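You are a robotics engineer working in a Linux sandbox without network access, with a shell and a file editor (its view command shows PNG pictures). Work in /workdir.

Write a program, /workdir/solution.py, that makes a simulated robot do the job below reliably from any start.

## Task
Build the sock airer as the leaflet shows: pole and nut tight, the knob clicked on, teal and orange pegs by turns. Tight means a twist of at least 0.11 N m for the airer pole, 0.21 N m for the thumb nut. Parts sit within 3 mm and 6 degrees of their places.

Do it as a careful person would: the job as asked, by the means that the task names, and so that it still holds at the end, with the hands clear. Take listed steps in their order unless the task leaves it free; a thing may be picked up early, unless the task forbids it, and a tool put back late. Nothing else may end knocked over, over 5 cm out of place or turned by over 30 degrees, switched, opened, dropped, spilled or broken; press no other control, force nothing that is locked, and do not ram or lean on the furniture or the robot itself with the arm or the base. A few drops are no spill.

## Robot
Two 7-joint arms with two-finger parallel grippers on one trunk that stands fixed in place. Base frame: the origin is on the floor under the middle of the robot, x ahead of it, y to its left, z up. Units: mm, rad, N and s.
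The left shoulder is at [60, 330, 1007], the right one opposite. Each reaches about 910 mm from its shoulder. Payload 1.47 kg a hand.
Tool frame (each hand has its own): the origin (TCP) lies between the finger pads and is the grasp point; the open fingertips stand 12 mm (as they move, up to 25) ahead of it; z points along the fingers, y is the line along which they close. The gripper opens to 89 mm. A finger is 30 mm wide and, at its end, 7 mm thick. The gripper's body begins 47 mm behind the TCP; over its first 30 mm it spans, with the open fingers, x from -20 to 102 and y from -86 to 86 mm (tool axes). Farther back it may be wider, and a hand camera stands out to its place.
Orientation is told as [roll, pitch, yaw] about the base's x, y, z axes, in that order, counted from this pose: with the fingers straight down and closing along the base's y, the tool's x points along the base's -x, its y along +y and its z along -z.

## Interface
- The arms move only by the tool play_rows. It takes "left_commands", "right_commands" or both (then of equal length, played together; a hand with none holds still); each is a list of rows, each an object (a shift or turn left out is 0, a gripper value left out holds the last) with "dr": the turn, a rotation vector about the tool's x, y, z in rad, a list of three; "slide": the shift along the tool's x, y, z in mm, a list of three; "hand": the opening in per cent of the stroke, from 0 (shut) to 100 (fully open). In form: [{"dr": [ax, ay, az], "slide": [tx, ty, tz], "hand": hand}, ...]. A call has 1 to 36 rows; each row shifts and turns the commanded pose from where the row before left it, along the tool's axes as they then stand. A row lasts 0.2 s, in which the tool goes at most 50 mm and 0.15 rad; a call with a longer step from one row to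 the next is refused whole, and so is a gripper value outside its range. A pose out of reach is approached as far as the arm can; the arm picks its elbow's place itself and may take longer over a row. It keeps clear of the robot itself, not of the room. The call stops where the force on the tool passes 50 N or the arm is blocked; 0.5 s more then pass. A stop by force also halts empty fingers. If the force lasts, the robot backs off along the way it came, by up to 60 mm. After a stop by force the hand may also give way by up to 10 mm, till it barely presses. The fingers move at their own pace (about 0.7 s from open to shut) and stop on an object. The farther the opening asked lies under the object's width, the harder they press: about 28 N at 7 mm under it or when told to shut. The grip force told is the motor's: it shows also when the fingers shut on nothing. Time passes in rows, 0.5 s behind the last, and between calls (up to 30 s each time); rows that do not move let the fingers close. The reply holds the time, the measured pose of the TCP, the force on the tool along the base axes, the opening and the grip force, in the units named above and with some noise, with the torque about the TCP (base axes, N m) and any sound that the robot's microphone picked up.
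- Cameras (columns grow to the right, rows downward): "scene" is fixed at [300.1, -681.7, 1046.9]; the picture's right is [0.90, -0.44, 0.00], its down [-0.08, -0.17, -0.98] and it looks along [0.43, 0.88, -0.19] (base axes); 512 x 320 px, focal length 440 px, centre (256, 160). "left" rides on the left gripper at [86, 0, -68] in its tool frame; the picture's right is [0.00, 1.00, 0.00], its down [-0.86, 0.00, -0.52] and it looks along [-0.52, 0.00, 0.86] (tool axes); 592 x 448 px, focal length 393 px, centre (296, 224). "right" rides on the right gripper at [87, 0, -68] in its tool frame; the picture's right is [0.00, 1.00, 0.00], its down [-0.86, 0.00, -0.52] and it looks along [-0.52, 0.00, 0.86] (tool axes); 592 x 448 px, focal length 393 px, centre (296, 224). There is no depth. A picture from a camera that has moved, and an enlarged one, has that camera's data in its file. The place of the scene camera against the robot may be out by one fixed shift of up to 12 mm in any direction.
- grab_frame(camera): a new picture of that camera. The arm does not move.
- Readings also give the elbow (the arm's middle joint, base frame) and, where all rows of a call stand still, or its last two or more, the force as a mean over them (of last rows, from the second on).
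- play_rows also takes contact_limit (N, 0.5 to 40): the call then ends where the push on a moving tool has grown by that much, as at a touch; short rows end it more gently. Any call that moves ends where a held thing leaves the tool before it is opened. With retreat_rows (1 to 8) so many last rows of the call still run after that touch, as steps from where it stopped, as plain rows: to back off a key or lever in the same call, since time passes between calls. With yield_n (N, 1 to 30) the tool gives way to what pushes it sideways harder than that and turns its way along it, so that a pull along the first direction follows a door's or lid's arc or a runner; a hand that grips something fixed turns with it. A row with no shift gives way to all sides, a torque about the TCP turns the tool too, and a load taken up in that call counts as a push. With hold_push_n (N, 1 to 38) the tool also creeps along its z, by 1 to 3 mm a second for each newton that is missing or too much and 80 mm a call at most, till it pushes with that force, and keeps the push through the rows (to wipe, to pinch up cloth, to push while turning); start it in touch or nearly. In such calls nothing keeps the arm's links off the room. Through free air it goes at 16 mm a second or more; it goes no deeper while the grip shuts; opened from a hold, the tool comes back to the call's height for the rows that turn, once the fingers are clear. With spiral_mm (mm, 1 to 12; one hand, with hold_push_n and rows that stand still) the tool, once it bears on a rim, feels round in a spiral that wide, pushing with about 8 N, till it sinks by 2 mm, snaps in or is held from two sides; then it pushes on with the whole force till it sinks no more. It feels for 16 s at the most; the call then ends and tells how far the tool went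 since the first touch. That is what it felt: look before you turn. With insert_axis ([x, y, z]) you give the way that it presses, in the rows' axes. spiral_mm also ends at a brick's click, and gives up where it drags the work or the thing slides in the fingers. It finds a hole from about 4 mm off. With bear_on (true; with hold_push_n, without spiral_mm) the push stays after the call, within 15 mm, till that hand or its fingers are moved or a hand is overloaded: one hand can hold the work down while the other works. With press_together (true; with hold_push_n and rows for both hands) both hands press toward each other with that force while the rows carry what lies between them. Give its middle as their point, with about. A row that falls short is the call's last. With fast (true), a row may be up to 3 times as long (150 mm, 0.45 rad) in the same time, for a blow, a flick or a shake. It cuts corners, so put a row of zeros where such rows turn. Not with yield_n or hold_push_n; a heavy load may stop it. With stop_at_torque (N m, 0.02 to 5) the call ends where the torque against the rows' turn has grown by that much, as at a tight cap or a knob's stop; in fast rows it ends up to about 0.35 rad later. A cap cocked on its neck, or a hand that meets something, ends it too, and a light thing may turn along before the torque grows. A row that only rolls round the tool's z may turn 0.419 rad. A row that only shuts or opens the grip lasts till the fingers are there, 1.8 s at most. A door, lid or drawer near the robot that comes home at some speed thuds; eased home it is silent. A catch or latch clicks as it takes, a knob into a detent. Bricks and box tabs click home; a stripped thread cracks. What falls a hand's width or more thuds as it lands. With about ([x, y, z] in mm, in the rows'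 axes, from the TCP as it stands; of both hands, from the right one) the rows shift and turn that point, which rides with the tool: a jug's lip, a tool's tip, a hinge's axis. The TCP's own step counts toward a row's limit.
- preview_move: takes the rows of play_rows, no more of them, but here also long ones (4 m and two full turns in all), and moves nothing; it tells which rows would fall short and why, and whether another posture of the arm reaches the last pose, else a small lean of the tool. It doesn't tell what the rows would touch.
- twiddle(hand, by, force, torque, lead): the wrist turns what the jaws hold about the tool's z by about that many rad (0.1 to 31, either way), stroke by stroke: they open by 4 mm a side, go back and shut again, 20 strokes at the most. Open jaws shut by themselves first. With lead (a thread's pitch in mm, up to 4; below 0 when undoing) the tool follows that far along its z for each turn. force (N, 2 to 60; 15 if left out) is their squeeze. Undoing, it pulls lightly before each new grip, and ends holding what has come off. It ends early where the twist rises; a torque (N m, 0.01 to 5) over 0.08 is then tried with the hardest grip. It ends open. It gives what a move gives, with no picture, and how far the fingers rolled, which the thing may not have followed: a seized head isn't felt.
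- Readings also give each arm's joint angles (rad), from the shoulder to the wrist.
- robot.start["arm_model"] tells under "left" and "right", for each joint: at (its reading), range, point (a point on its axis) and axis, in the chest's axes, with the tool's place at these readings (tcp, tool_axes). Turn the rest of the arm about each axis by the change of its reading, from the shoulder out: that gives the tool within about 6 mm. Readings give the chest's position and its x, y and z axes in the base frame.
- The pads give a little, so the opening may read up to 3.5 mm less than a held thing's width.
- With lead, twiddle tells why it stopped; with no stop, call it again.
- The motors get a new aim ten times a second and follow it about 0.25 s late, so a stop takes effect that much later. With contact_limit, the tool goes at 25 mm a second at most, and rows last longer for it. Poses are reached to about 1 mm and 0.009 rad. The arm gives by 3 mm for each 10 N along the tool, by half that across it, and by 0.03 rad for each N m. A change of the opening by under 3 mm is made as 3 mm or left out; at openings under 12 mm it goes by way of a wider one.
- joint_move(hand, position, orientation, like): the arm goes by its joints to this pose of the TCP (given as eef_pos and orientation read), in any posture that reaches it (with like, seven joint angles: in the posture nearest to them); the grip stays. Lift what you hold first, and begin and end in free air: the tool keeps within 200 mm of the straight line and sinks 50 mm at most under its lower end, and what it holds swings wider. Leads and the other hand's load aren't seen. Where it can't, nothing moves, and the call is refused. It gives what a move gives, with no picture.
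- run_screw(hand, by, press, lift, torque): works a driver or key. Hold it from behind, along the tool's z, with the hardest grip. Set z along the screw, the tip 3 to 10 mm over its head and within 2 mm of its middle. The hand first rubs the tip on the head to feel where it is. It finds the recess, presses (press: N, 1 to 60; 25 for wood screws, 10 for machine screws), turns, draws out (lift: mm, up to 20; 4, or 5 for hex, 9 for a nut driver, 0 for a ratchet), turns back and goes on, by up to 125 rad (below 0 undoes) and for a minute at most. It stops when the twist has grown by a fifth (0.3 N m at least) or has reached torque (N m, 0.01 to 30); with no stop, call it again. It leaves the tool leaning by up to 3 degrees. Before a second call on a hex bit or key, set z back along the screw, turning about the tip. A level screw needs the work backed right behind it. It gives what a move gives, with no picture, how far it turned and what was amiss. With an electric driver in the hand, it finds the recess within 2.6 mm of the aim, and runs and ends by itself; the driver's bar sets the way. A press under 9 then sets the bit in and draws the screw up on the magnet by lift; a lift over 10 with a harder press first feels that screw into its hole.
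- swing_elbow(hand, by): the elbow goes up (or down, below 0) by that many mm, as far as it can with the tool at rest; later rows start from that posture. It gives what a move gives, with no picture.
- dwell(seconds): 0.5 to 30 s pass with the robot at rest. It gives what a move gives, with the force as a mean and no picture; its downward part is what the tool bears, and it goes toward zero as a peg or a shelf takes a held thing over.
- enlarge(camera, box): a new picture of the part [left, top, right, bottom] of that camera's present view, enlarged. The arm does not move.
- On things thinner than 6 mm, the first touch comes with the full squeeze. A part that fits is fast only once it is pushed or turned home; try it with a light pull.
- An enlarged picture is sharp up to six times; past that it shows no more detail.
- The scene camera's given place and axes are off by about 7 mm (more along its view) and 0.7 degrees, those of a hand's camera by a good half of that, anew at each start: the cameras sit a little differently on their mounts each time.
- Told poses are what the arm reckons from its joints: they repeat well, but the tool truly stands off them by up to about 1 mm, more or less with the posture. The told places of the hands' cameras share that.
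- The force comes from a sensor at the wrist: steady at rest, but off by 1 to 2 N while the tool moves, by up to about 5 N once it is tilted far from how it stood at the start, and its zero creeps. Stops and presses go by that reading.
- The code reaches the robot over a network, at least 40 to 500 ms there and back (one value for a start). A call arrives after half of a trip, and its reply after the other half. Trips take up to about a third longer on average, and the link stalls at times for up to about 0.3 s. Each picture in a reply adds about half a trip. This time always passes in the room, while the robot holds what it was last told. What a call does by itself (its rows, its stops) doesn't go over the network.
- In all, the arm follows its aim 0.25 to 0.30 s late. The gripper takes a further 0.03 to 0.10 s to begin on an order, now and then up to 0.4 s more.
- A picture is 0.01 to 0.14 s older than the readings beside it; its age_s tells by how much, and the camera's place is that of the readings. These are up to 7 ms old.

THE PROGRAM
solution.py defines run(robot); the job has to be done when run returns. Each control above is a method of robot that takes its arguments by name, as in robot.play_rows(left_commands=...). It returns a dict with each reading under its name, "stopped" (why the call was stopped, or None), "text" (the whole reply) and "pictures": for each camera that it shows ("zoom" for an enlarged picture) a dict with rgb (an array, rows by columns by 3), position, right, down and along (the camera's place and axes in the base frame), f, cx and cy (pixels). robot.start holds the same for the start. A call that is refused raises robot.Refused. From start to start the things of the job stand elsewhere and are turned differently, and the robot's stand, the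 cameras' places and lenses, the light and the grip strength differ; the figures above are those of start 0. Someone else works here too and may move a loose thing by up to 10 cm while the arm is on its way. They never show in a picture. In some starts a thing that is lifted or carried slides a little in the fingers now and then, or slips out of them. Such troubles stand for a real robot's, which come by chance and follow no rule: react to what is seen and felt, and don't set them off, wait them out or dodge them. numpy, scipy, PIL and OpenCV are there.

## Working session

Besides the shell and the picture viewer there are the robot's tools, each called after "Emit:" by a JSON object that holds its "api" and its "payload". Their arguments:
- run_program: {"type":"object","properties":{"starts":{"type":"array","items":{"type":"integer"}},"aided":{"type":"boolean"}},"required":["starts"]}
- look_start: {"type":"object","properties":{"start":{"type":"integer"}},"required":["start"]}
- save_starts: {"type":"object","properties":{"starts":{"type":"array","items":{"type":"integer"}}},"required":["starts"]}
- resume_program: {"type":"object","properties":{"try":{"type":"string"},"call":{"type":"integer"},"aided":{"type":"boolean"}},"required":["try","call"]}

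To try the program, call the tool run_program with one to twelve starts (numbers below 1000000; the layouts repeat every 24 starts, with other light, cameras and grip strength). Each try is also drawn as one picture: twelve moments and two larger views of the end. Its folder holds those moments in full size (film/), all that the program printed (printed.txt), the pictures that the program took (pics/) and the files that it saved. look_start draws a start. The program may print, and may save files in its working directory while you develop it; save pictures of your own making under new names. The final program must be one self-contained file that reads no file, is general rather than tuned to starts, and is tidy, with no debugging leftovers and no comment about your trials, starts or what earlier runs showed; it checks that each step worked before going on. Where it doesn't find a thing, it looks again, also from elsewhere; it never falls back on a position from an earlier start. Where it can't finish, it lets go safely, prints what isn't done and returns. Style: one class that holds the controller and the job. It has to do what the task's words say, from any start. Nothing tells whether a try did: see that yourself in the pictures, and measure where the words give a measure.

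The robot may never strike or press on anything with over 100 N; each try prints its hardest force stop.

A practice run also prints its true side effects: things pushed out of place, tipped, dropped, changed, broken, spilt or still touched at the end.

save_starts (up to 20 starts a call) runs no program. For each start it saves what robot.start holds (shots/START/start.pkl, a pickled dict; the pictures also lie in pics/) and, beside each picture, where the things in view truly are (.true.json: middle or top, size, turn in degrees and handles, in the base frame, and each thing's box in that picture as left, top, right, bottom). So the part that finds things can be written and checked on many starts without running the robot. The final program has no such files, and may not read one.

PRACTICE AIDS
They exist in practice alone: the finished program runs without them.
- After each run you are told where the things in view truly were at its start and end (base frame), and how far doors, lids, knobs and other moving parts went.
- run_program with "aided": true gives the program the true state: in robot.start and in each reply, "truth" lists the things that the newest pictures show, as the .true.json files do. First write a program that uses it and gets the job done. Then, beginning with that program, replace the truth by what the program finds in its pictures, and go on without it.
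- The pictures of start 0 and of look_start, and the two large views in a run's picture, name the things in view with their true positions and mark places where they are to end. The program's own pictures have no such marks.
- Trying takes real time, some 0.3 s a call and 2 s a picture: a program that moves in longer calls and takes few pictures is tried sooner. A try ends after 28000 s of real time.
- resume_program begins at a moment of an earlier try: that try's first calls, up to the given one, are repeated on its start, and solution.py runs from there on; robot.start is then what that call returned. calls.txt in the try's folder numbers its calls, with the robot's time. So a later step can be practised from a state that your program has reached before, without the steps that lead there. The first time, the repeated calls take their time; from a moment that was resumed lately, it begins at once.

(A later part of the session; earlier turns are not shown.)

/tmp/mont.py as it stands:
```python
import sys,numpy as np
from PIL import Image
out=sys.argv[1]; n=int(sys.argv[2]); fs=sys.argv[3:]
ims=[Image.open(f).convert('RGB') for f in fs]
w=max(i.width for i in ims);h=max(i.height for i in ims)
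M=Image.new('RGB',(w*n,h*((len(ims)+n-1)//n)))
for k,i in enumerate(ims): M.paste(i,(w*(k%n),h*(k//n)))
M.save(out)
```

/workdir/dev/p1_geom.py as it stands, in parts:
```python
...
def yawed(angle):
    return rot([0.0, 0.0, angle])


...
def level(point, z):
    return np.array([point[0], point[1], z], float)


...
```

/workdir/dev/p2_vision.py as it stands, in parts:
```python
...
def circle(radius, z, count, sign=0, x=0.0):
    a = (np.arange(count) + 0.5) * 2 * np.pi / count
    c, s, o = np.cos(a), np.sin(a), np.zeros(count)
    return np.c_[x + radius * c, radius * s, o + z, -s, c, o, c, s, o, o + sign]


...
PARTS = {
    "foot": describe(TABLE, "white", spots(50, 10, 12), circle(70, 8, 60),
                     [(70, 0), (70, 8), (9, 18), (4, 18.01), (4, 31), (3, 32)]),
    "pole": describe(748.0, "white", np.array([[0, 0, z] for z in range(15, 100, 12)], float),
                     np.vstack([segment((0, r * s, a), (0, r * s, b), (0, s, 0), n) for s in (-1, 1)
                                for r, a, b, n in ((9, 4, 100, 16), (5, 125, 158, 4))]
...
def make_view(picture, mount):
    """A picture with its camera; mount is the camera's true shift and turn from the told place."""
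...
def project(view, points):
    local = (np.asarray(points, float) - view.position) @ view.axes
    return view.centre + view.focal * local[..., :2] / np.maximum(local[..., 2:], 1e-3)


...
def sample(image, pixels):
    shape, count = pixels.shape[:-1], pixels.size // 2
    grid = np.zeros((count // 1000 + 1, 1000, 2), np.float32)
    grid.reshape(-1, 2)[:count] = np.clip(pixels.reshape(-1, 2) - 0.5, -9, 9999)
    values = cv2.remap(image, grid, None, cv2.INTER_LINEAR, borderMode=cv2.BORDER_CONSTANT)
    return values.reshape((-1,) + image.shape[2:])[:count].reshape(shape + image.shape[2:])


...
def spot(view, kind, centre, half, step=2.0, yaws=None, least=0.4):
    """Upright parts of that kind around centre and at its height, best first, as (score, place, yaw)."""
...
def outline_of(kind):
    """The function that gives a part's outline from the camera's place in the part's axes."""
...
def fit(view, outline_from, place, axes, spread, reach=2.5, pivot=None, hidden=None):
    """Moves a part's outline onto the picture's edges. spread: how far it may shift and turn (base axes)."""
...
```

View /workdir/start0/pics/000_scene.png

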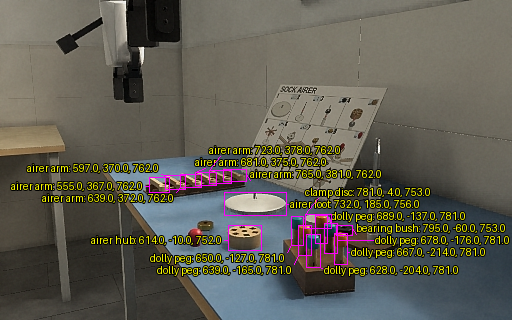

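```bash
cd /workdir && ls runs/010_start0 runs/010_start0/pics runs/008_start4/pics runs/006_start4/pics runs/004_start4/pics runs/005_start4 runs/009_start4/pics && cat solution.py && cat dev/vis0.py | head -80 && cat shots/4/pics/*scene*.true.json | head -c 3000
```

```text
runs/004_start4/pics:
000_left.json
000_left.png
000_right.json
000_right.png
000_scene.json
000_scene.png
008_right.json
008_right.png
010_zoom.json
010_zoom.png
011_zoom.json
011_zoom.png
012_zoom.json
012_zoom.png
013_zoom.json
013_zoom.png
014_zoom.json
014_zoom.png
017_left.json
017_left.png
018_zoom.json
018_zoom.png
019_zoom.json
019_zoom.png
021_left.json
021_left.png
022_zoom.json
022_zoom.png
025_left.json
025_left.png
027_left.json
027_left.png
028_scene.json
028_scene.png
029_zoom.json
029_zoom.png
030_zoom.json
030_zoom.png

runs/005_start4:
cal.pkl
calls.txt
film
film.png
pics
printed.txt
solution.py

runs/006_start4/pics:
101_right.json
101_right.png
102_zoom.json
102_zoom.png
103_zoom.json
103_zoom.png
105_zoom.json
105_zoom.png
111_right.json
111_right.png
115_right.json
115_right.png
119_right.json
119_right.png
120_zoom.json
120_zoom.png
121_scene.json
121_scene.png
122_zoom.json
122_zoom.png
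125_right.json
125_right.png
126_scene.json
126_scene.png
127_zoom.json
127_zoom.png

runs/008_start4/pics:
163_zoom.json
163_zoom.png
168_left.json
168_left.png
169_zoom.json
169_zoom.png
171_left.json
171_left.png
172_zoom.json
172_zoom.png
177_right.json
177_right.png
178_zoom.json
178_zoom.png
179_zoom.json
179_zoom.png
183_right.json
183_right.png
190_right.json
190_right.png
191_zoom.json
191_zoom.png
195_right.json
195_right.png
196_zoom.json
196_zoom.png
200_right.json
200_right.png
201_zoom.json
201_zoom.png
204_scene.json
204_scene.png
205_zoom.json
205_zoom.png

runs/009_start4/pics:
000_left.json
000_left.png
000_right.json
000_right.png
000_scene.json
000_scene.png
008_left.json
008_left.png
009_zoom.json
009_zoom.png
014_left.json
014_left.png
015_zoom.json
015_zoom.png
020_left.json
020_left.png
021_zoom.json
021_zoom.png
026_left.json
026_left.png
027_zoom.json
027_zoom.png
032_left.json
032_left.png
033_zoom.json
033_zoom.png

runs/010_start0:
calls.txt
film
film.png
pics
printed.txt
solution.py
sv.pkl

runs/010_start0/pics:
000_left.json
000_left.png
000_right.json
000_right.png
000_scene.json
000_scene.png
004_left.json
004_left.png
005_right.json
005_right.png
007_right.json
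007_right.png
009_left.json
009_left.png
import sys;sys.path.insert(0,'/workdir/dev')
from base import *
def run(robot):
    d=Dev2(robot);d.show=lambda *a:None
    L=[]
    def at(h,cam,tilt,az=0.):
        R=toolR(az,tilt);return np.array(cam,float)-R@np.array([87,0,-68.]),R
    p,R=at('left',(640,350,1160),.544);d.jm('left',p,R,like=[0,0,0,1.5,0,1.,0])
    p,R=at('right',(650,-50,1160),.6,.2);d.jm('right',p,R,like=[0.3,0,0,1.5,0,1.,0])
    L+=[d.pic('left'),d.pic('right')]
    d.go('right',*at('right',(690,-150,1080),.9,.3));L+=[d.pic('right')]
    d.go('left',*at('left',(620,130,1080),.544,-.3));L+=[d.pic('left')]
    pickle.dump(L,open('sv.pkl','wb'))
import numpy as np, cv2
from types import SimpleNamespace as NS
from scipy.spatial.transform import Rotation as Rot
from scipy.ndimage import gaussian_filter1d
def rot(v): return Rot.from_rotvec(v).as_matrix()
def make_view(pic,mount=np.zeros(6)):
    M=np.array([pic['right'],pic['down'],pic['along']],float).T
    u,_,vt=np.linalg.svd(M);M=u@vt
    img=cv2.GaussianBlur(np.asarray(pic['rgb'],np.float32),(0,0),0.8)
    return NS(img=img,pos=np.asarray(pic['position'],float)+M@mount[:3],axes=M@rot(mount[3:]),f=float(pic['f']),c=np.array([pic['cx'],pic['cy']],float))
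def project(v,P):
    q=(np.asarray(P,float)-v.pos)@v.axes
    return v.c+v.f*q[...,:2]/np.maximum(q[...,2:],1e-3)
def sight(v,uv):
    q=(np.asarray(uv,float)-v.c)/v.f
    return np.concatenate([q,np.ones_like(q[...,:1])],-1)@v.axes.T
def on_level(v,uv,z):
    d=sight(v,uv);return v.pos+d*(z-v.pos[2])/d[...,2:]
def sample(img,uv):
    uv=(np.asarray(uv)-0.5).astype(np.float32);s=uv.shape[:-1]
    uv=uv.reshape(-1,s[-1] if len(s)>1 else 1,2)
    return cv2.remap(img,uv[...,0],uv[...,1],cv2.INTER_LINEAR,borderMode=cv2.BORDER_REPLICATE).reshape(s+img.shape[2:])
def find_edges(v,P,T,N,sign,reach):
    """P points, T tangents, N outward; reach in mm"""
    uv=project(v,P);t=project(v,P+.05*T)-uv;n=np.stack([t[:,1],-t[:,0]],1);n/=np.linalg.norm(n,axis=1,keepdims=True)+1e-12
    n*=np.where(np.sum(n*(project(v,P+.05*N)-uv),1)<0,-1,1)[:,None]
    scale=v.f/np.mean((P-v.pos)@v.axes[:,2])
    r=max(2.5,reach*scale);s=np.arange(-np.ceil(r)-3,np.ceil(r)+3.1,.5)
    side=np.stack([-n[:,1],n[:,0]],1)
    prof=np.mean([sample(v.img,uv[:,None]+side[:,None]*k+n[:,None]*s[None,:,None]) for k in (-1.5,0,1.5)],0)
    g=gaussian_filter1d(prof,1.5,axis=1,order=1)*2
    m=np.linalg.norm(g,axis=2)/np.sqrt(3)
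    m=m*np.where(sign[:,None]*g.sum(2)<0,0,1)
    w=m*(np.abs(s)<=r)*(1-.5*(s/r)**2)
    k=np.clip(w.argmax(1),1,len(s)-2);i=np.arange(len(k))
    a,b,c=m[i,k-1],m[i,k],m[i,k+1]
    off=s[k]+.5*np.clip(.5*(a-c)/np.minimum(a-2*b+c,-1e-6),-1,1)
    h,wd=v.img.shape[:2]
    ok=(b>1.5)&(b>=a)&(b>=c)&(uv[:,0]>3)&(uv[:,0]<wd-3)&(uv[:,1]>3)&(uv[:,1]<h-3)
    return NS(uv=uv+n*off[:,None],n=n,ok=ok,scale=scale,strength=b)
def ring(r,z=0.,n=48,sign=0,c=(0,0)):
    a=np.arange(n)*2*np.pi/n;N=np.c_[np.cos(a),np.sin(a),0*a]
    return np.c_[N*r+[c[0],c[1],z],-N[:,1],N[:,0],0*a,N,np.full(n,sign)]
def seg(a,b,N,n,sign=0):
    a=np.array(a,float);b=np.array(b,float);s=np.linspace(0,1,n)[:,None];T=(b-a)/np.linalg.norm(b-a)
    return np.c_[a+s*(b-a),np.tile(np.r_[T,N,sign],(n,1))]
def moved(S,R,p): return np.c_[S[:,:3]@R.T+p,S[:,3:6]@R.T,S[:,6:9]@R.T,S[:,9]]
def hub_shape(R=30,rb=5.5,rs=20,a=5.4,b=5.4):
    sq=np.vstack([seg((rs+s*a,-b+1.2,0),(rs+s*a,b-1.2,0),(s,0,0),4,1) for s in (1,-1)]+[seg((rs-a+1.2,s*b,0),(rs+a-1.2,s*b,0),(0,s,0),4,1) for s in (1,-1)])
    return np.vstack([ring(R,n=60,sign=0),ring(rb,n=16,sign=1)]+[moved(sq,rot([0,0,k*np.pi/3]),0) for k in range(6)])
def solve(res,x0,scale,it=6):
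    x=np.array(x0,float)
    for _ in range(it):
        r=res(x);J=np.stack([(res(x+1e-4*e)-r)/1e-4 for e in np.eye(len(x))],1)
        w=1/(1+(r/scale)**2)
        x-=np.linalg.solve(J.T@(J*w[:,None])+1e-6*np.eye(len(x)),J.T@(w*r))
    return x
def fit(v,S,p,R,free,reaches=(3,1.5,.7,.4)):
    free=np.array(free,bool)
    for reach in reaches:
        W=moved(S,R,p);e=find_edges(v,W[:,:3],W[:,3:6],W[:,6:9],W[:,9],reach)
        def pose(x):
            d=np.zeros(6);d[free]=x;return p+d[:3],rot(d[3:]/30)@R
        def res(x):
            q,Q=pose(x);return (np.sum((project(v,S[:,:3]@Q.T+q)-e.uv)*e.n,1)/e.scale)[e.ok]
        x=solve(res,np.zeros(free.sum()),reach/4);r=res(x);p,R=pose(x)
    return p,R,e,r
MOUNT4={'right':np.array([-2.16,-1.8,-1.8,-.00172,.00374,-.00042]),'left':np.array([3.5,2.4,14.7,-.00367,.00309,.00052])}
def plane_grid(v,O,U,W,u0,u1,w0,w1,res,step,gain=1.):
    u=np.arange(u0,u1,res);w=np.arange(w1,w0,-res)
    P=np.asarray(O,float)+u[None,:,None]*U+w[:,None,None]*W
    im=np.clip(255*(sample(v.img,project(v,P))/255)**(1/gain),0,255).astype(np.uint8).copy();g=im.copy()
    for a in np.arange(np.ceil(u0/step)*step,u1,step):
        x=int(round((a-u0)/res));cv2.line(g,(x,0),(x,len(w)),(255,255,0),1);cv2.putText(im,'%d'%a,(x+1,10),0,.33,(255,0,0));cv2.putText(g,'%d'%a,(x+1,10),0,.33,(255,0,0))
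    for a in np.arange(np.ceil(w0/step)*step,w1,step):
        y=int(round((w1-a)/res));cv2.line(g,(0,y),(len(u),y),(255,255,0),1);cv2.putText(im,'%d'%a,(0,y-1),0,.33,(255,0,0));cv2.putText(g,'%d'%a,(0,y-1),0,.33,(255,0,0))
    return cv2.addWeighted(im,.7,g,.3,0)
{"time_s": 0.0, "things": [{"name": "airer foot", "centre": [714.0, 235.0, 756.0], "size": [140.0, 136.0, 32.0], "yaw": -98.0, "tilt": 0, "foot_top_z": [740.0, 772.0], "box": [223, 189, 291, 221]}, {"name": "bearing bush", "centre": [824.0, -127.0, 753.0], "size": [32.0, 32.0, 10.0], "yaw": -96.0, "tilt": 0, "foot_top_z": [748.0, 758.0], "box": [262, 144, 273, 150]}, {"name": "airer hub", "centre": [660.0, 46.0, 752.0], "size": [59.0, 59.0, 24.0], "yaw": -112.0, "tilt": 0, "foot_top_z": [740.0, 764.0], "box": [294, 165, 319, 183]}, {"name": "airer arm", "centre": [574.0, 493.0, 762.0], "size": [111.0, 22.0, 30.0], "yaw": -95.0, "tilt": 0, "foot_top_z": [747.0, 777.0], "box": [261, 251, 301, 312]}, {"name": "dolly peg", "centre": [644.0, -147.0, 781.0], "size": [18.0, 18.0, 75.0], "yaw": -58.0, "tilt": 0, "foot_top_z": [744.0, 819.0], "box": [328, 128, 335, 144]}, {"name": "airer arm", "centre": [616.0, 489.0, 762.0], "size": [111.0, 22.0, 30.0], "yaw": -95.0, "tilt": 0, "foot_top_z": [747.0, 777.0], "box": [233, 245, 275, 303]}, {"name": "dolly peg", "centre": [665.0, -181.0, 781.0], "size": [18.0, 18.0, 75.0], "yaw": -58.0, "tilt": 0, "foot_top_z": [744.0, 819.0], "box": [323, 124, 330, 140]}, {"name": "airer arm", "centre": [657.0, 485.0, 762.0], "size": [111.0, 22.0, 30.0], "yaw": -95.0, "tilt": 0, "foot_top_z": [747.0, 777.0], "box": [206, 239, 251, 295]}, {"name": "dolly peg", "centre": [686.0, -215.0, 781.0], "size": [18.0, 18.0, 75.0], "yaw": -58.0, "tilt": 0, "foot_top_z": [744.0, 819.0], "box": [319, 121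, 325, 136]}, {"name": "airer arm", "centre": [699.0, 481.0, 762.0], "size": [111.0, 22.0, 30.0], "yaw": -95.0, "tilt": 0, "foot_top_z": [747.0, 777.0], "box": [181, 234, 228, 287]}, {"name": "dolly peg", "centre": [678.0, -126.0, 781.0], "size": [18.0, 18.0, 75.0], "yaw": -58.0, "tilt": 0, "foot_top_z": [744.0, 819.0], "box": [314, 129, 321, 145]}, {"name": "airer arm", "centre": [741.0, 478.0, 762.0], "size": [111.0, 22.0, 30.0], "yaw": -95.0, "tilt": 0, "foot_top_z": [747.0, 777.0], "box": [158, 229, 206, 279]}, {"name": "dolly peg", "centre": [699.0, -160.0, 781.0], "size": [18.0, 18.0, 75.0], "yaw": -58.0, "tilt": 0, "foot_top_z": [744.0, 819.0], "box": [310, 125, 316, 141]}, {"name": "airer arm", "centre": [783.0, 474.0, 762.0], "size": [111.0, 22.0, 30.0], "yaw": -95.0, "tilt": 0, "foot_top_z": [747.0, 777.0], "box": [136, 224, 185, 272]}, {"name": "dolly peg", "centre": [720.0, -194.0, 781.0], "size": [18.0, 18.0, 75.0], "yaw": -58.0, "tilt": 0, "foot_top_z": [744.0, 819.0], "box": [306, 122, 312, 137]}, {"name": "clamp disc", "centre": [831.0, -62.0, 753.0], "size": [52.0, 52.0, 10.0], "yaw": -96.0, "tilt": 0, "foot_top_z": [748.0, 758.0], "box": [247, 149, 266, 158]}]}
```

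```bash
cd /workdir && ls runs/003_start4/pics; python3 /tmp/mont.py /tmp/m1.png 3 runs/004_start4/pics/{010,011,012,013,014,018,019,022,029}_zoom.png
```

```text
000_left.json
000_left.png
000_right.json
000_right.png
000_scene.json
000_scene.png
001_zoom.json
001_zoom.png
002_zoom.json
002_zoom.png
003_zoom.json
003_zoom.png
004_zoom.json
004_zoom.png
005_zoom.json
005_zoom.png
006_zoom.json
006_zoom.png
007_zoom.json
007_zoom.png
008_zoom.json
008_zoom.png
009_zoom.json
009_zoom.png
010_zoom.json
010_zoom.png
011_zoom.json
011_zoom.png
012_zoom.json
012_zoom.png
013_zoom.json
013_zoom.png
```

View /tmp/m1.png

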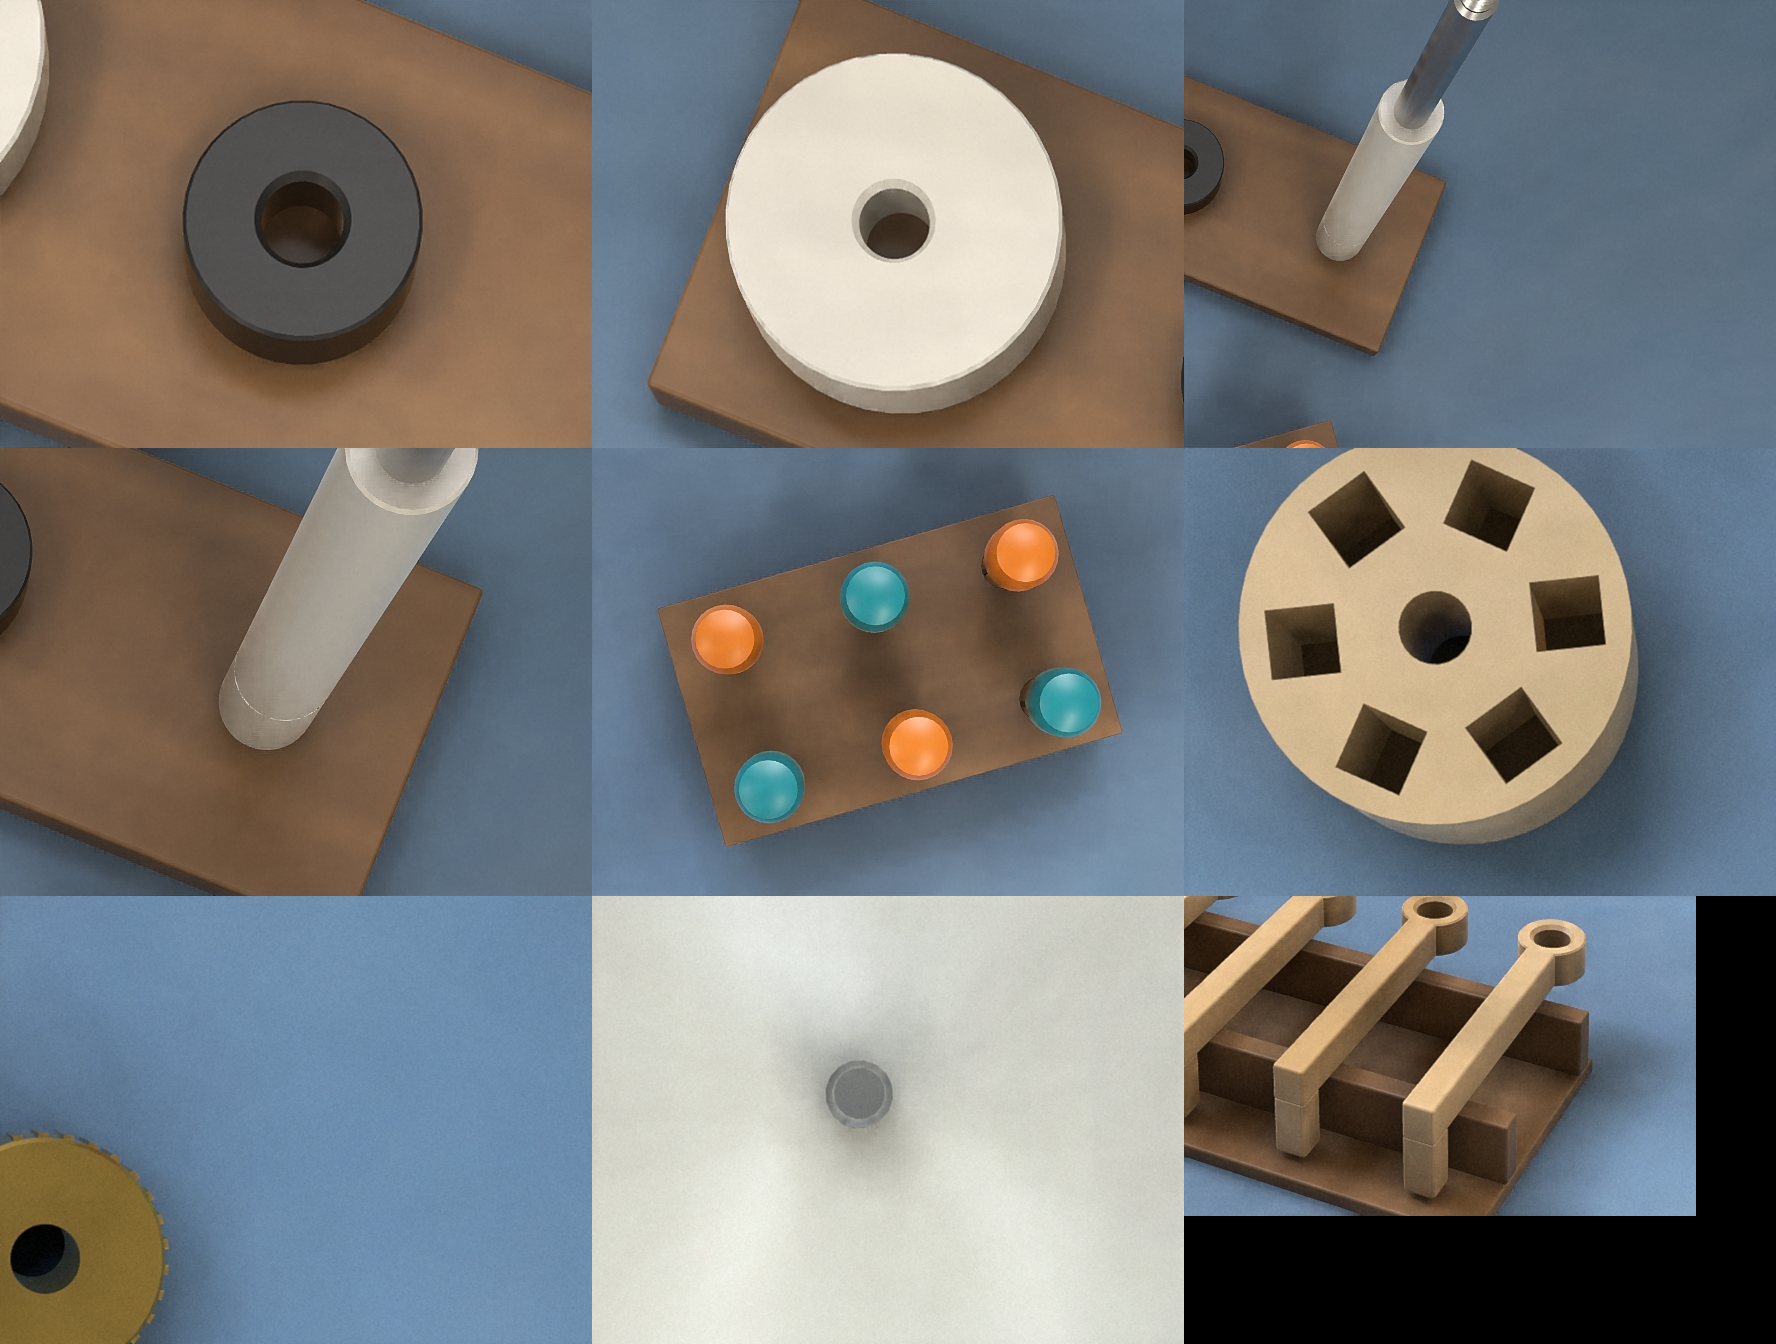

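```bash
cd /workdir && cat > dev/lib.py <<'EOF'
import os,pickle,json,sys
from PIL import Image
for f in ('p1_geom.py','p2_vision.py'):
    exec(compile(open('/workdir/dev/'+f).read(),f,'exec'))
def load(f):
    j=json.load(open(f[:-4]+'.json'));p={k:(np.array(v) if isinstance(v,list) else v) for k,v in j.items()}
    p['rgb']=np.array(Image.open(f).convert('RGB'));return p
MOUNT4={'right':np.array([-2.16,-1.8,-1.8,-.00172,.00374,-.00042]),'left':np.array([3.5,2.4,14.7,-.00367,.00309,.00052])}
def overlay(view,founds,scale=1,gain=1.):
    im=np.clip(255*(np.clip(view.image,0,255)/255)**(1/gain),0,255).astype(np.uint8).copy()
    if scale!=1: im=cv2.resize(im,None,fx=scale,fy=scale,interpolation=cv2.INTER_CUBIC)
    for f in founds:
        if not hasattr(f,'outline'): continue
        uv=project(view,f.outline[:,:3]@f.axes.T+f.place)*scale
        for p,c in zip(uv,f.edges.clear):
            if np.abs(p).max()<5000: cv2.circle(im,(int(p[0]*16-8),int(p[1]*16-8)),20,(0,255,0) if c else (255,0,255),-1,cv2.LINE_AA,4)
    return im
def mont(ims,n,out):
    h=max(i.shape[0] for i in ims);w=max(i.shape[1] for i in ims)
    M=np.zeros((h*((len(ims)+n-1)//n),w*n,3),np.uint8)
    for k,i in enumerate(ims): M[k//n*h:k//n*h+i.shape[0],k%n*w:k%n*w+i.shape[1]]=i
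    Image.fromarray(M).save(out)
def plane_grid(v,O,U,W,u0,u1,w0,w1,res,step,gain=1.):
    u=np.arange(u0,u1,res);w=np.arange(w1,w0,-res)
    P=np.asarray(O,float)+u[None,:,None]*U+w[:,None,None]*W
    im=np.clip(255*(np.clip(sample(v.image,project(v,P)),0,255)/255)**(1/gain),0,255).astype(np.uint8).copy();g=im.copy()
    for a in np.arange(np.ceil(u0/step)*step,u1,step):
        x=int(round((a-u0)/res));cv2.line(g,(x,0),(x,len(w)),(255,255,0),1);cv2.putText(im,'%d'%a,(x+1,10),0,.33,(255,0,0));cv2.putText(g,'%d'%a,(x+1,10),0,.33,(255,0,0))
    for a in np.arange(np.ceil(w0/step)*step,w1,step):
        y=int(round((w1-a)/res));cv2.line(g,(0,y),(len(u),y),(255,255,0),1);cv2.putText(im,'%d'%a,(0,y-1),0,.33,(255,0,0));cv2.putText(g,'%d'%a,(0,y-1),0,.33,(255,0,0))
    return cv2.addWeighted(im,.7,g,.3,0)
np.set_printoptions(precision=3,suppress=True,linewidth=150)
EOF
cat > /tmp/t1.py <<'EOF'
import sys;sys.path.insert(0,'/workdir/dev')
from lib import *
import time
D='/workdir/runs/004_start4/pics/'
ims=[]
for f,h,kind,c in (('010','right','bush',(824,-127)),('011','right','disc',(831,-62)),('012','right','pole',(817,-191)),('014','right','teal peg',(680,-170)),('018','left','hub',(660,46)),('022','left','foot',(714,235))):
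    v=make_view(load(D+f+'_zoom.png'),MOUNT4[h])
    t=time.time()
    s=spot(v,kind,level(c,PARTS[kind].rest),60 if 'peg' in kind else 15)
    if not s: s=[(0,level(c,PARTS[kind].rest),0)]
    F=[]
    for sc,p,yaw in s:
        r=fit(v,outline_of(kind),p,yawed(yaw),[3,3,0,0,0,.1 if kind=='hub' else 0],3)
        print(kind,sc,p,r.place,r.support,time.time()-t);F.append(r)
    ims.append(overlay(v,F))
mont(ims,3,'/tmp/m1.png')
EOF
python3 /tmp/t1.py
```

```text
bush 0.8446129691700096 [ 824. -127.  748.] [ 824.336 -126.764  748.   ] 0.9568965517241379 0.06006169319152832
disc 0.9821375364174832 [831. -62. 748.] [831.404 -62.05  748.   ] 0.9918032786885246 0.05494880676269531
pole 0.9269889294573572 [ 817. -191.  748.] [ 817.043 -191.228  748.   ] 1.0 0.04999089241027832
teal peg 0.9667348056077385 [ 700. -160.  744.] [ 699.513 -159.979  744.   ] 0.8214285714285714 0.04846692085266113
teal peg 0.9603446648644853 [ 644. -146.  744.] [ 644.477 -146.773  744.   ] 0.6179775280898876 0.06380200386047363
teal peg 0.927927403521084 [ 686. -216.  744.] [ 686.399 -215.548  744.   ] 0.5576923076923077 0.07883524894714355
hub 0.8424022351841346 [660.  46. 740.] [660.304  46.574 740.   ] 1.0 0.08958625793457031
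foot 0 [714. 235. 740.] [714. 235. 740.] 0.0 0.01513361930847168
```

View /tmp/m1.png

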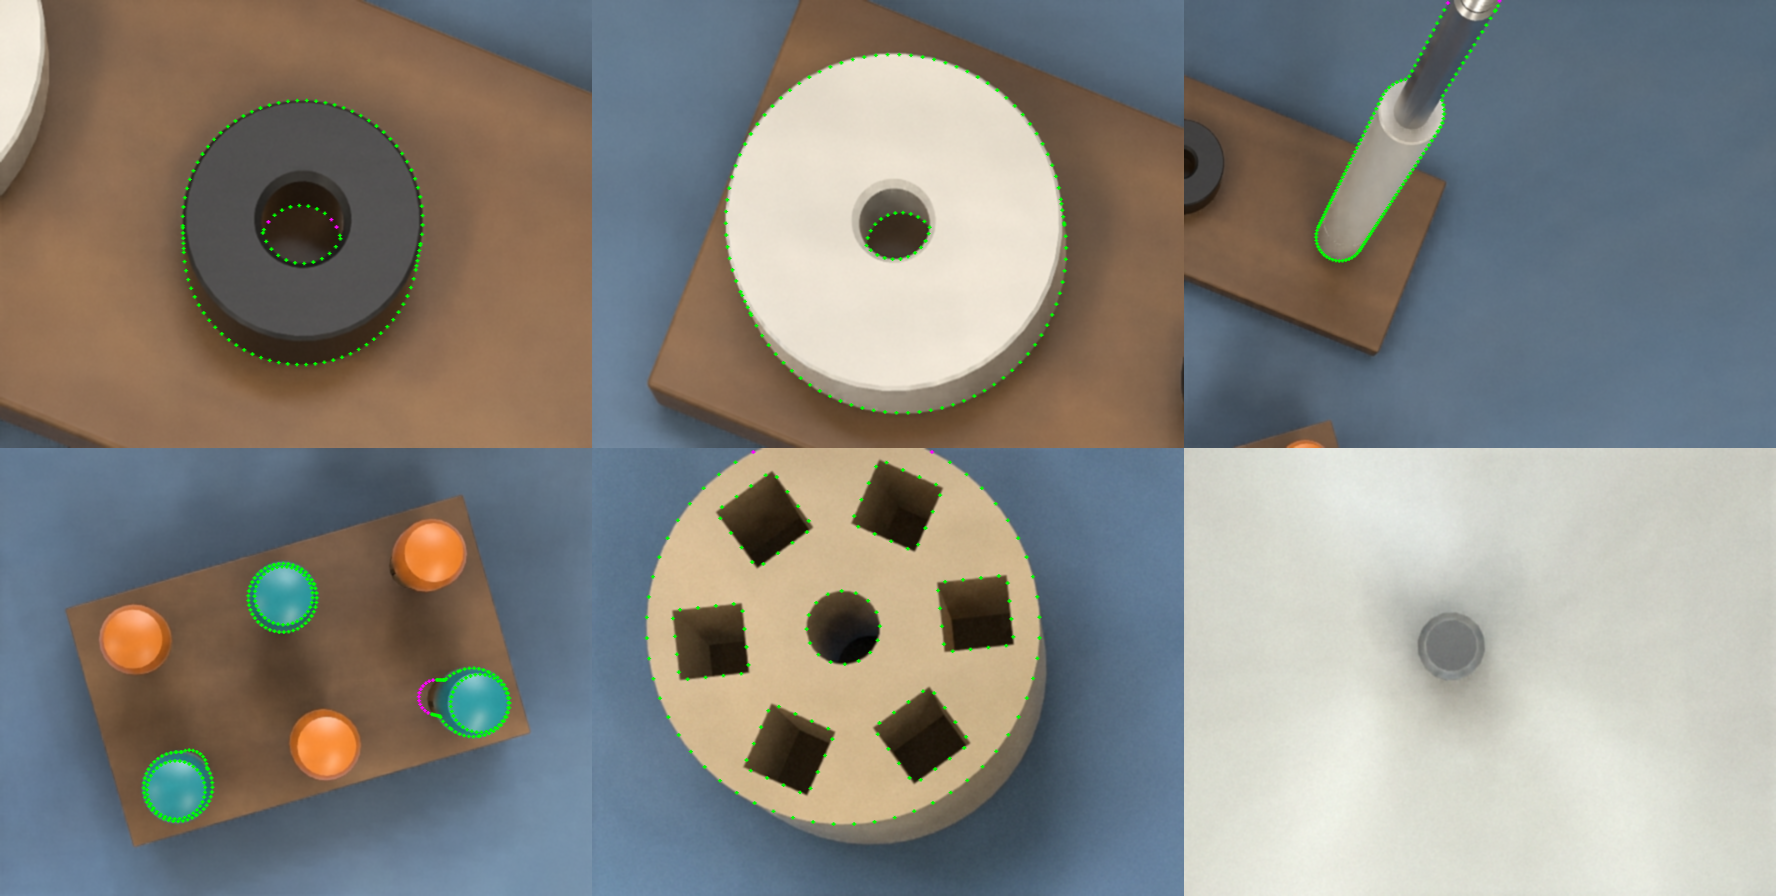

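```bash
cd /workdir && python3 /tmp/mont.py /tmp/m1.png 3 runs/008_start4/pics/{169,172,191,196,201}_zoom.png runs/008_start4/pics/195_right.png runs/006_start4/pics/{101_right,102_zoom,105_zoom}.png; cat runs/008_start4/printed.txt | cut -c1-200 | tail -22
```

```text
 t=295.3 r p=[519.6, -99.7, 1000.4] e=[-0.4, 0.3, 0.4] [1, -3, -2] F=[-0.5, -0.2, 0.4] T=[0.02, -0.01, 0.01] w=88.4 g=0.1 
 t=298.0 r p=[818.3, -128.3, 899.2] e=[0.1, 0.2, -0.8] [0, 1, 2] F=[-0.3, 0.4, 0.5] T=[-0.04, 0.02, -0.02] w=46.0 g=0.1 
 t=300.2 r p=[818.6, -128.2, 784.7] e=[0.4, 0.3, -0.3] [-1, -1, 0] F=[-0.4, -0.4, 0.1] T=[0.03, -0.02, 0.04] w=46.0 g=0.1 
 t=303.5 r p=[817.5, -128.0, 777.5] e=[-0.7, 0.5, 12.5] [-2, 9, 4] F=[-0.4, 0.0, -0.3] T=[0.01, -0.06, -0.02] w=46.0 g=0.0 ["stopped in row 11 (right hand): the force on the tool changed by as much as
dwell t=304.7 r p=[818.4, -128.9, 778.0] e=[0.9, -0.9, 0.5] [-2, 4, 2] F=[-0.5, 0.0, -0.1] T=[0.01, -0.05, -0.01] w=46.0 g=0.1 
 t=306.4 r p=[818.2, -128.7, 779.1] e=[0.7, -0.7, -0.4] [-2, 4, 2] F=[-0.4, 0.0, -0.1] T=[0.02, -0.04, -0.01] w=46.0 g=0.0 
 t=308.1 r p=[817.9, -128.6, 778.9] e=[0.4, -0.6, -0.6] [0, -1, -5] F=[-0.4, 0.0, 0.0] T=[0.01, -0.02, -0.01] w=31.6 g=27.6 
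 t=309.9 r p=[818.4, -128.9, 839.3] e=[0.9, -0.9, -0.2] [0, 1, -5] F=[-0.4, -0.1, -0.1] T=[0.01, -0.03, 0.0] w=31.6 g=27.5 
   TRUE {'name': 'bearing bush', 'centre': [824.0, -128.0, 813.0], 'size': [32.0, 32.0, 10.0], 'yaw': -96.0, 'tilt': 0, 'foot_top_z': [808.0, 818.0]}
 t=312.2 r p=[818.2, -129.1, 989.4] e=[0.7, -1.1, -0.1] [0, 1, -6] F=[-0.5, -0.3, -0.1] T=[0.03, -0.05, 0.02] w=31.6 g=27.7 
 t=315.8 r p=[559.9, 163.7, 990.3] e=[1.5, -0.9, 0.8] [1, 2, -5] F=[-0.3, -0.2, -0.1] T=[0.03, -0.03, -0.01] w=31.6 g=27.7 
dwell t=317.1 r p=[559.9, 163.7, 990.3] e=[1.5, -0.9, 0.8] [1, 2, -5] F=[-0.3, -0.3, -0.1] T=[0.03, -0.03, -0.01] w=31.6 g=27.6 
   TRUE {'name': 'bearing bush', 'centre': [564.0, 168.0, 964.0], 'size': [32.0, 32.0, 10.0], 'yaw': -66.0, 'tilt': 0, 'foot_top_z': [959.0, 970.0]}
   TRUE {'name': 'airer pole', 'centre': [591.0, 197.0, 851.0], 'size': [18.0, 18.0, 186.0], 'yaw': -53.0, 'tilt': 0, 'foot_top_z': [758.0, 944.0]}
 t=319.9 r p=[588.7, 192.0, 981.2] e=[2.0, -0.8, 1.2] [0, 3, -5] F=[-0.6, -0.2, 0.0] T=[0.03, -0.04, -0.02] w=31.6 g=28.5 
dwell t=321.1 r p=[588.8, 191.9, 981.4] e=[2.1, -0.9, 1.4] [1, 2, -5] F=[-0.5, -0.1, 0.0] T=[0.02, -0.04, -0.02] w=31.6 g=28.0 
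   TRUE {'name': 'bearing bush', 'centre': [593.0, 196.0, 955.0], 'size': [32.0, 32.0, 10.0], 'yaw': -66.0, 'tilt': 0, 'foot_top_z': [950.0, 960.0]}
   TRUE {'name': 'airer pole', 'centre': [591.0, 197.0, 851.0], 'size': [18.0, 18.0, 186.0], 'yaw': -53.0, 'tilt': 0, 'foot_top_z': [758.0, 944.0]}
 t=326.5 r p=[587.5, 192.0, 951.8] e=[0.8, -0.8, 1.8] [1, 2, -5] F=[-0.5, -0.1, 0.3] T=[-0.02, -0.02, -0.03] w=31.6 g=27.8 
 t=328.5 r p=[587.6, 192.0, 948.0] e=[0.9, -0.8, 28.0] [7, 2, -2] F=[-0.6, 0.0, 1.1] T=[0.02, -0.03, -0.04] w=31.6 g=27.9 ["stopped in row 6 (right hand): the force on the tool changed by as much as w
   TRUE {'name': 'bearing bush', 'centre': [592.0, 196.0, 922.0], 'size': [32.0, 32.0, 10.0], 'yaw': -66.0, 'tilt': 0, 'foot_top_z': [917.0, 927.0]}
   TRUE {'name': 'airer pole', 'centre': [591.0, 197.0, 851.0], 'size': [18.0, 18.0, 186.0], 'yaw': -53.0, 'tilt': 0, 'foot_top_z': [758.0, 944.0]}
```

View /tmp/m1.png

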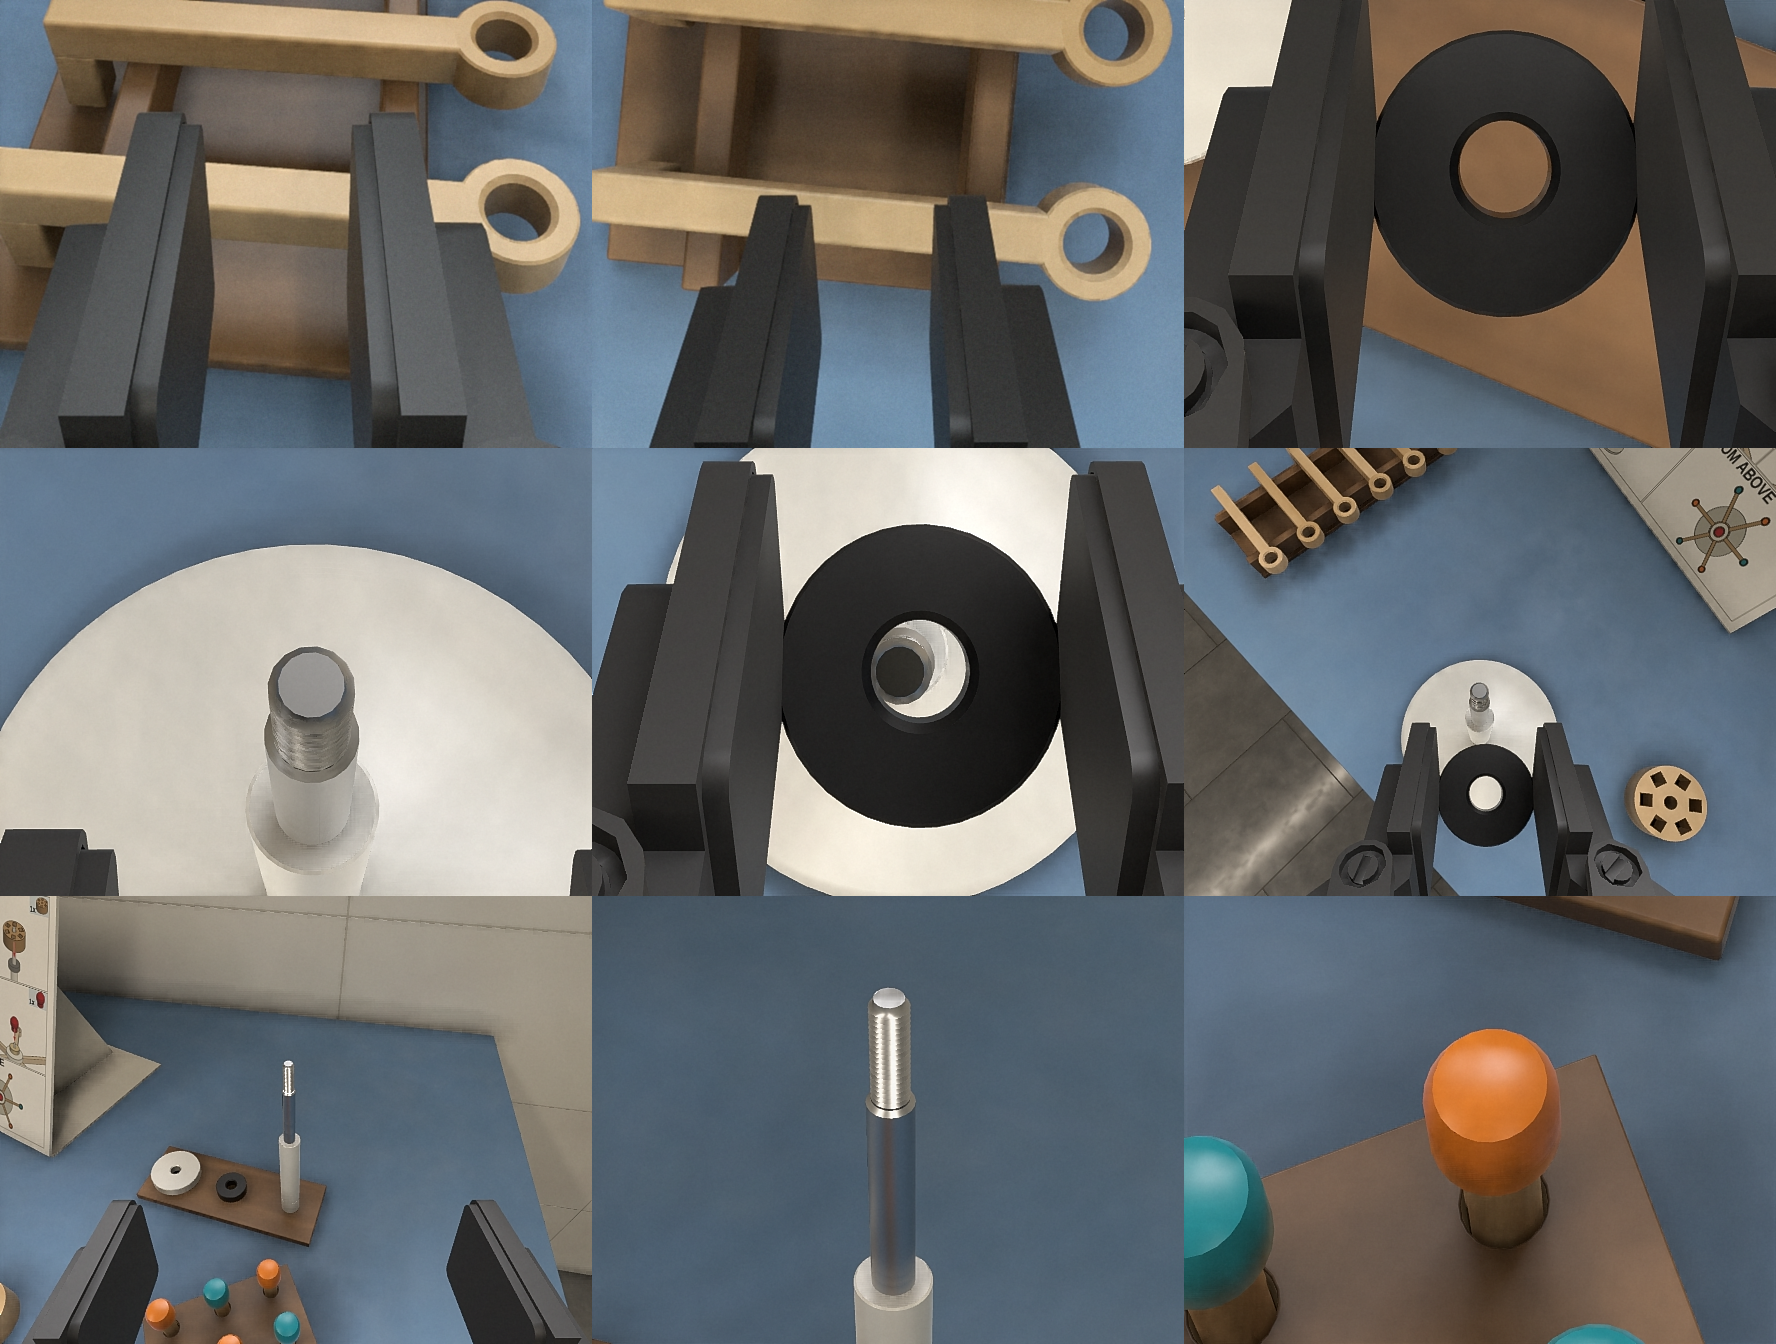

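```bash
cd /workdir
cat > /tmp/t2.py <<'EOF'
import sys;sys.path.insert(0,'/workdir/dev')
from lib import *
s=pickle.load(open('/workdir/shots/4/start.pkl','rb'))
print([k for k in s])
for h in HANDS:
    m=s['arm_model'][h];print(np.array(m['range']).T,np.array(m['point'])[:3])
print(s['pictures']['left'].keys(),s['pictures']['left']['right'],s['pictures']['left']['position'],s['left_orientation'])
def gb(w):
    tip=np.sqrt(55**2-(w/2-8.9)**2)-29.5
    B=[]
    for sg in(-1,1):
        for t,a,b,x in((7,0,12,16),(13,12,32,16),(28,32,50,16),(50,50,tip+75,20)):
            B.append([[-x,x],sorted([sg*w/2,sg*(w/2+t)]),[tip-b,tip-a]])
    return np.array(B)
ims=[]
for f,w in(('008_start4/pics/195_right.png',31.6),('006_start4/pics/101_right.png',88.4)):
    v=make_view(load('/workdir/runs/'+f),MOUNT4['right'])
    p=load('/workdir/runs/'+f)
    C=np.array([p['right'],p['down'],p['along']]).T
    c=np.array([[0,1,0],[-np.cos(.544),0,-np.sin(.544)],[-np.sin(.544),0,np.cos(.544)]]).T
    R=C@c.T;P=p['position']-R@np.array([87,0,-68])
    im=cv2.resize(np.clip(255*(v.image/255)**.55,0,255).astype(np.uint8),None,fx=2,fy=2)
    for b in gb(w):
        K=np.array([[x,y,z] for x in b[0] for y in b[1] for z in b[2]]);uv=(project(v,K@R.T+P)*2).astype(int)
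        for i in range(8):
            for d in(1,2,4):
                if not i&d: cv2.line(im,tuple(map(int,uv[i])),tuple(map(int,uv[i+d])),(255,0,0),1)
    ims.append(im[450:])
mont(ims,1,'/tmp/m1.png')
EOF
python3 /tmp/t2.py
```

```text
['stopped', 'text', 'time_s', 'left_eef_pos', 'left_orientation', 'left_contact_force', 'left_torque', 'left_grip_width', 'left_gripper_force', 'left_joint angles', 'left_elbow', 'right_eef_pos', 'right_orientation', 'right_contact_force', 'right_torque', 'right_grip_width', 'right_gripper_force', 'right_joint angles', 'right_elbow', 'chest position', 'chest axes', 'pictures', 'arm_model']
[[-3.054 -2.025 -3.054 -0.052 -3.054 -1.658 -3.054]
 [ 3.054  2.059  3.054  3.159  3.054  3.107  3.054]] [[ 60.  330.    0. ]
 [ 60.  330.    0. ]
 [ -0.8 403.9 276.9]]
[[-3.054 -2.025 -3.054 -0.052 -3.054 -1.658 -3.054]
 [ 3.054  2.059  3.054  3.159  3.054  3.107  3.054]] [[  60.  -330.     0. ]
 [  60.  -330.     0. ]
 [   4.3 -450.6  261.1]]
dict_keys(['position', 'right', 'down', 'along', 'f', 'cx', 'cy', 'age_s', 'rgb']) [0.    1.    0.001] [ 288.4  110.7 1140. ] [0.0, 0.0, -0.002]
```

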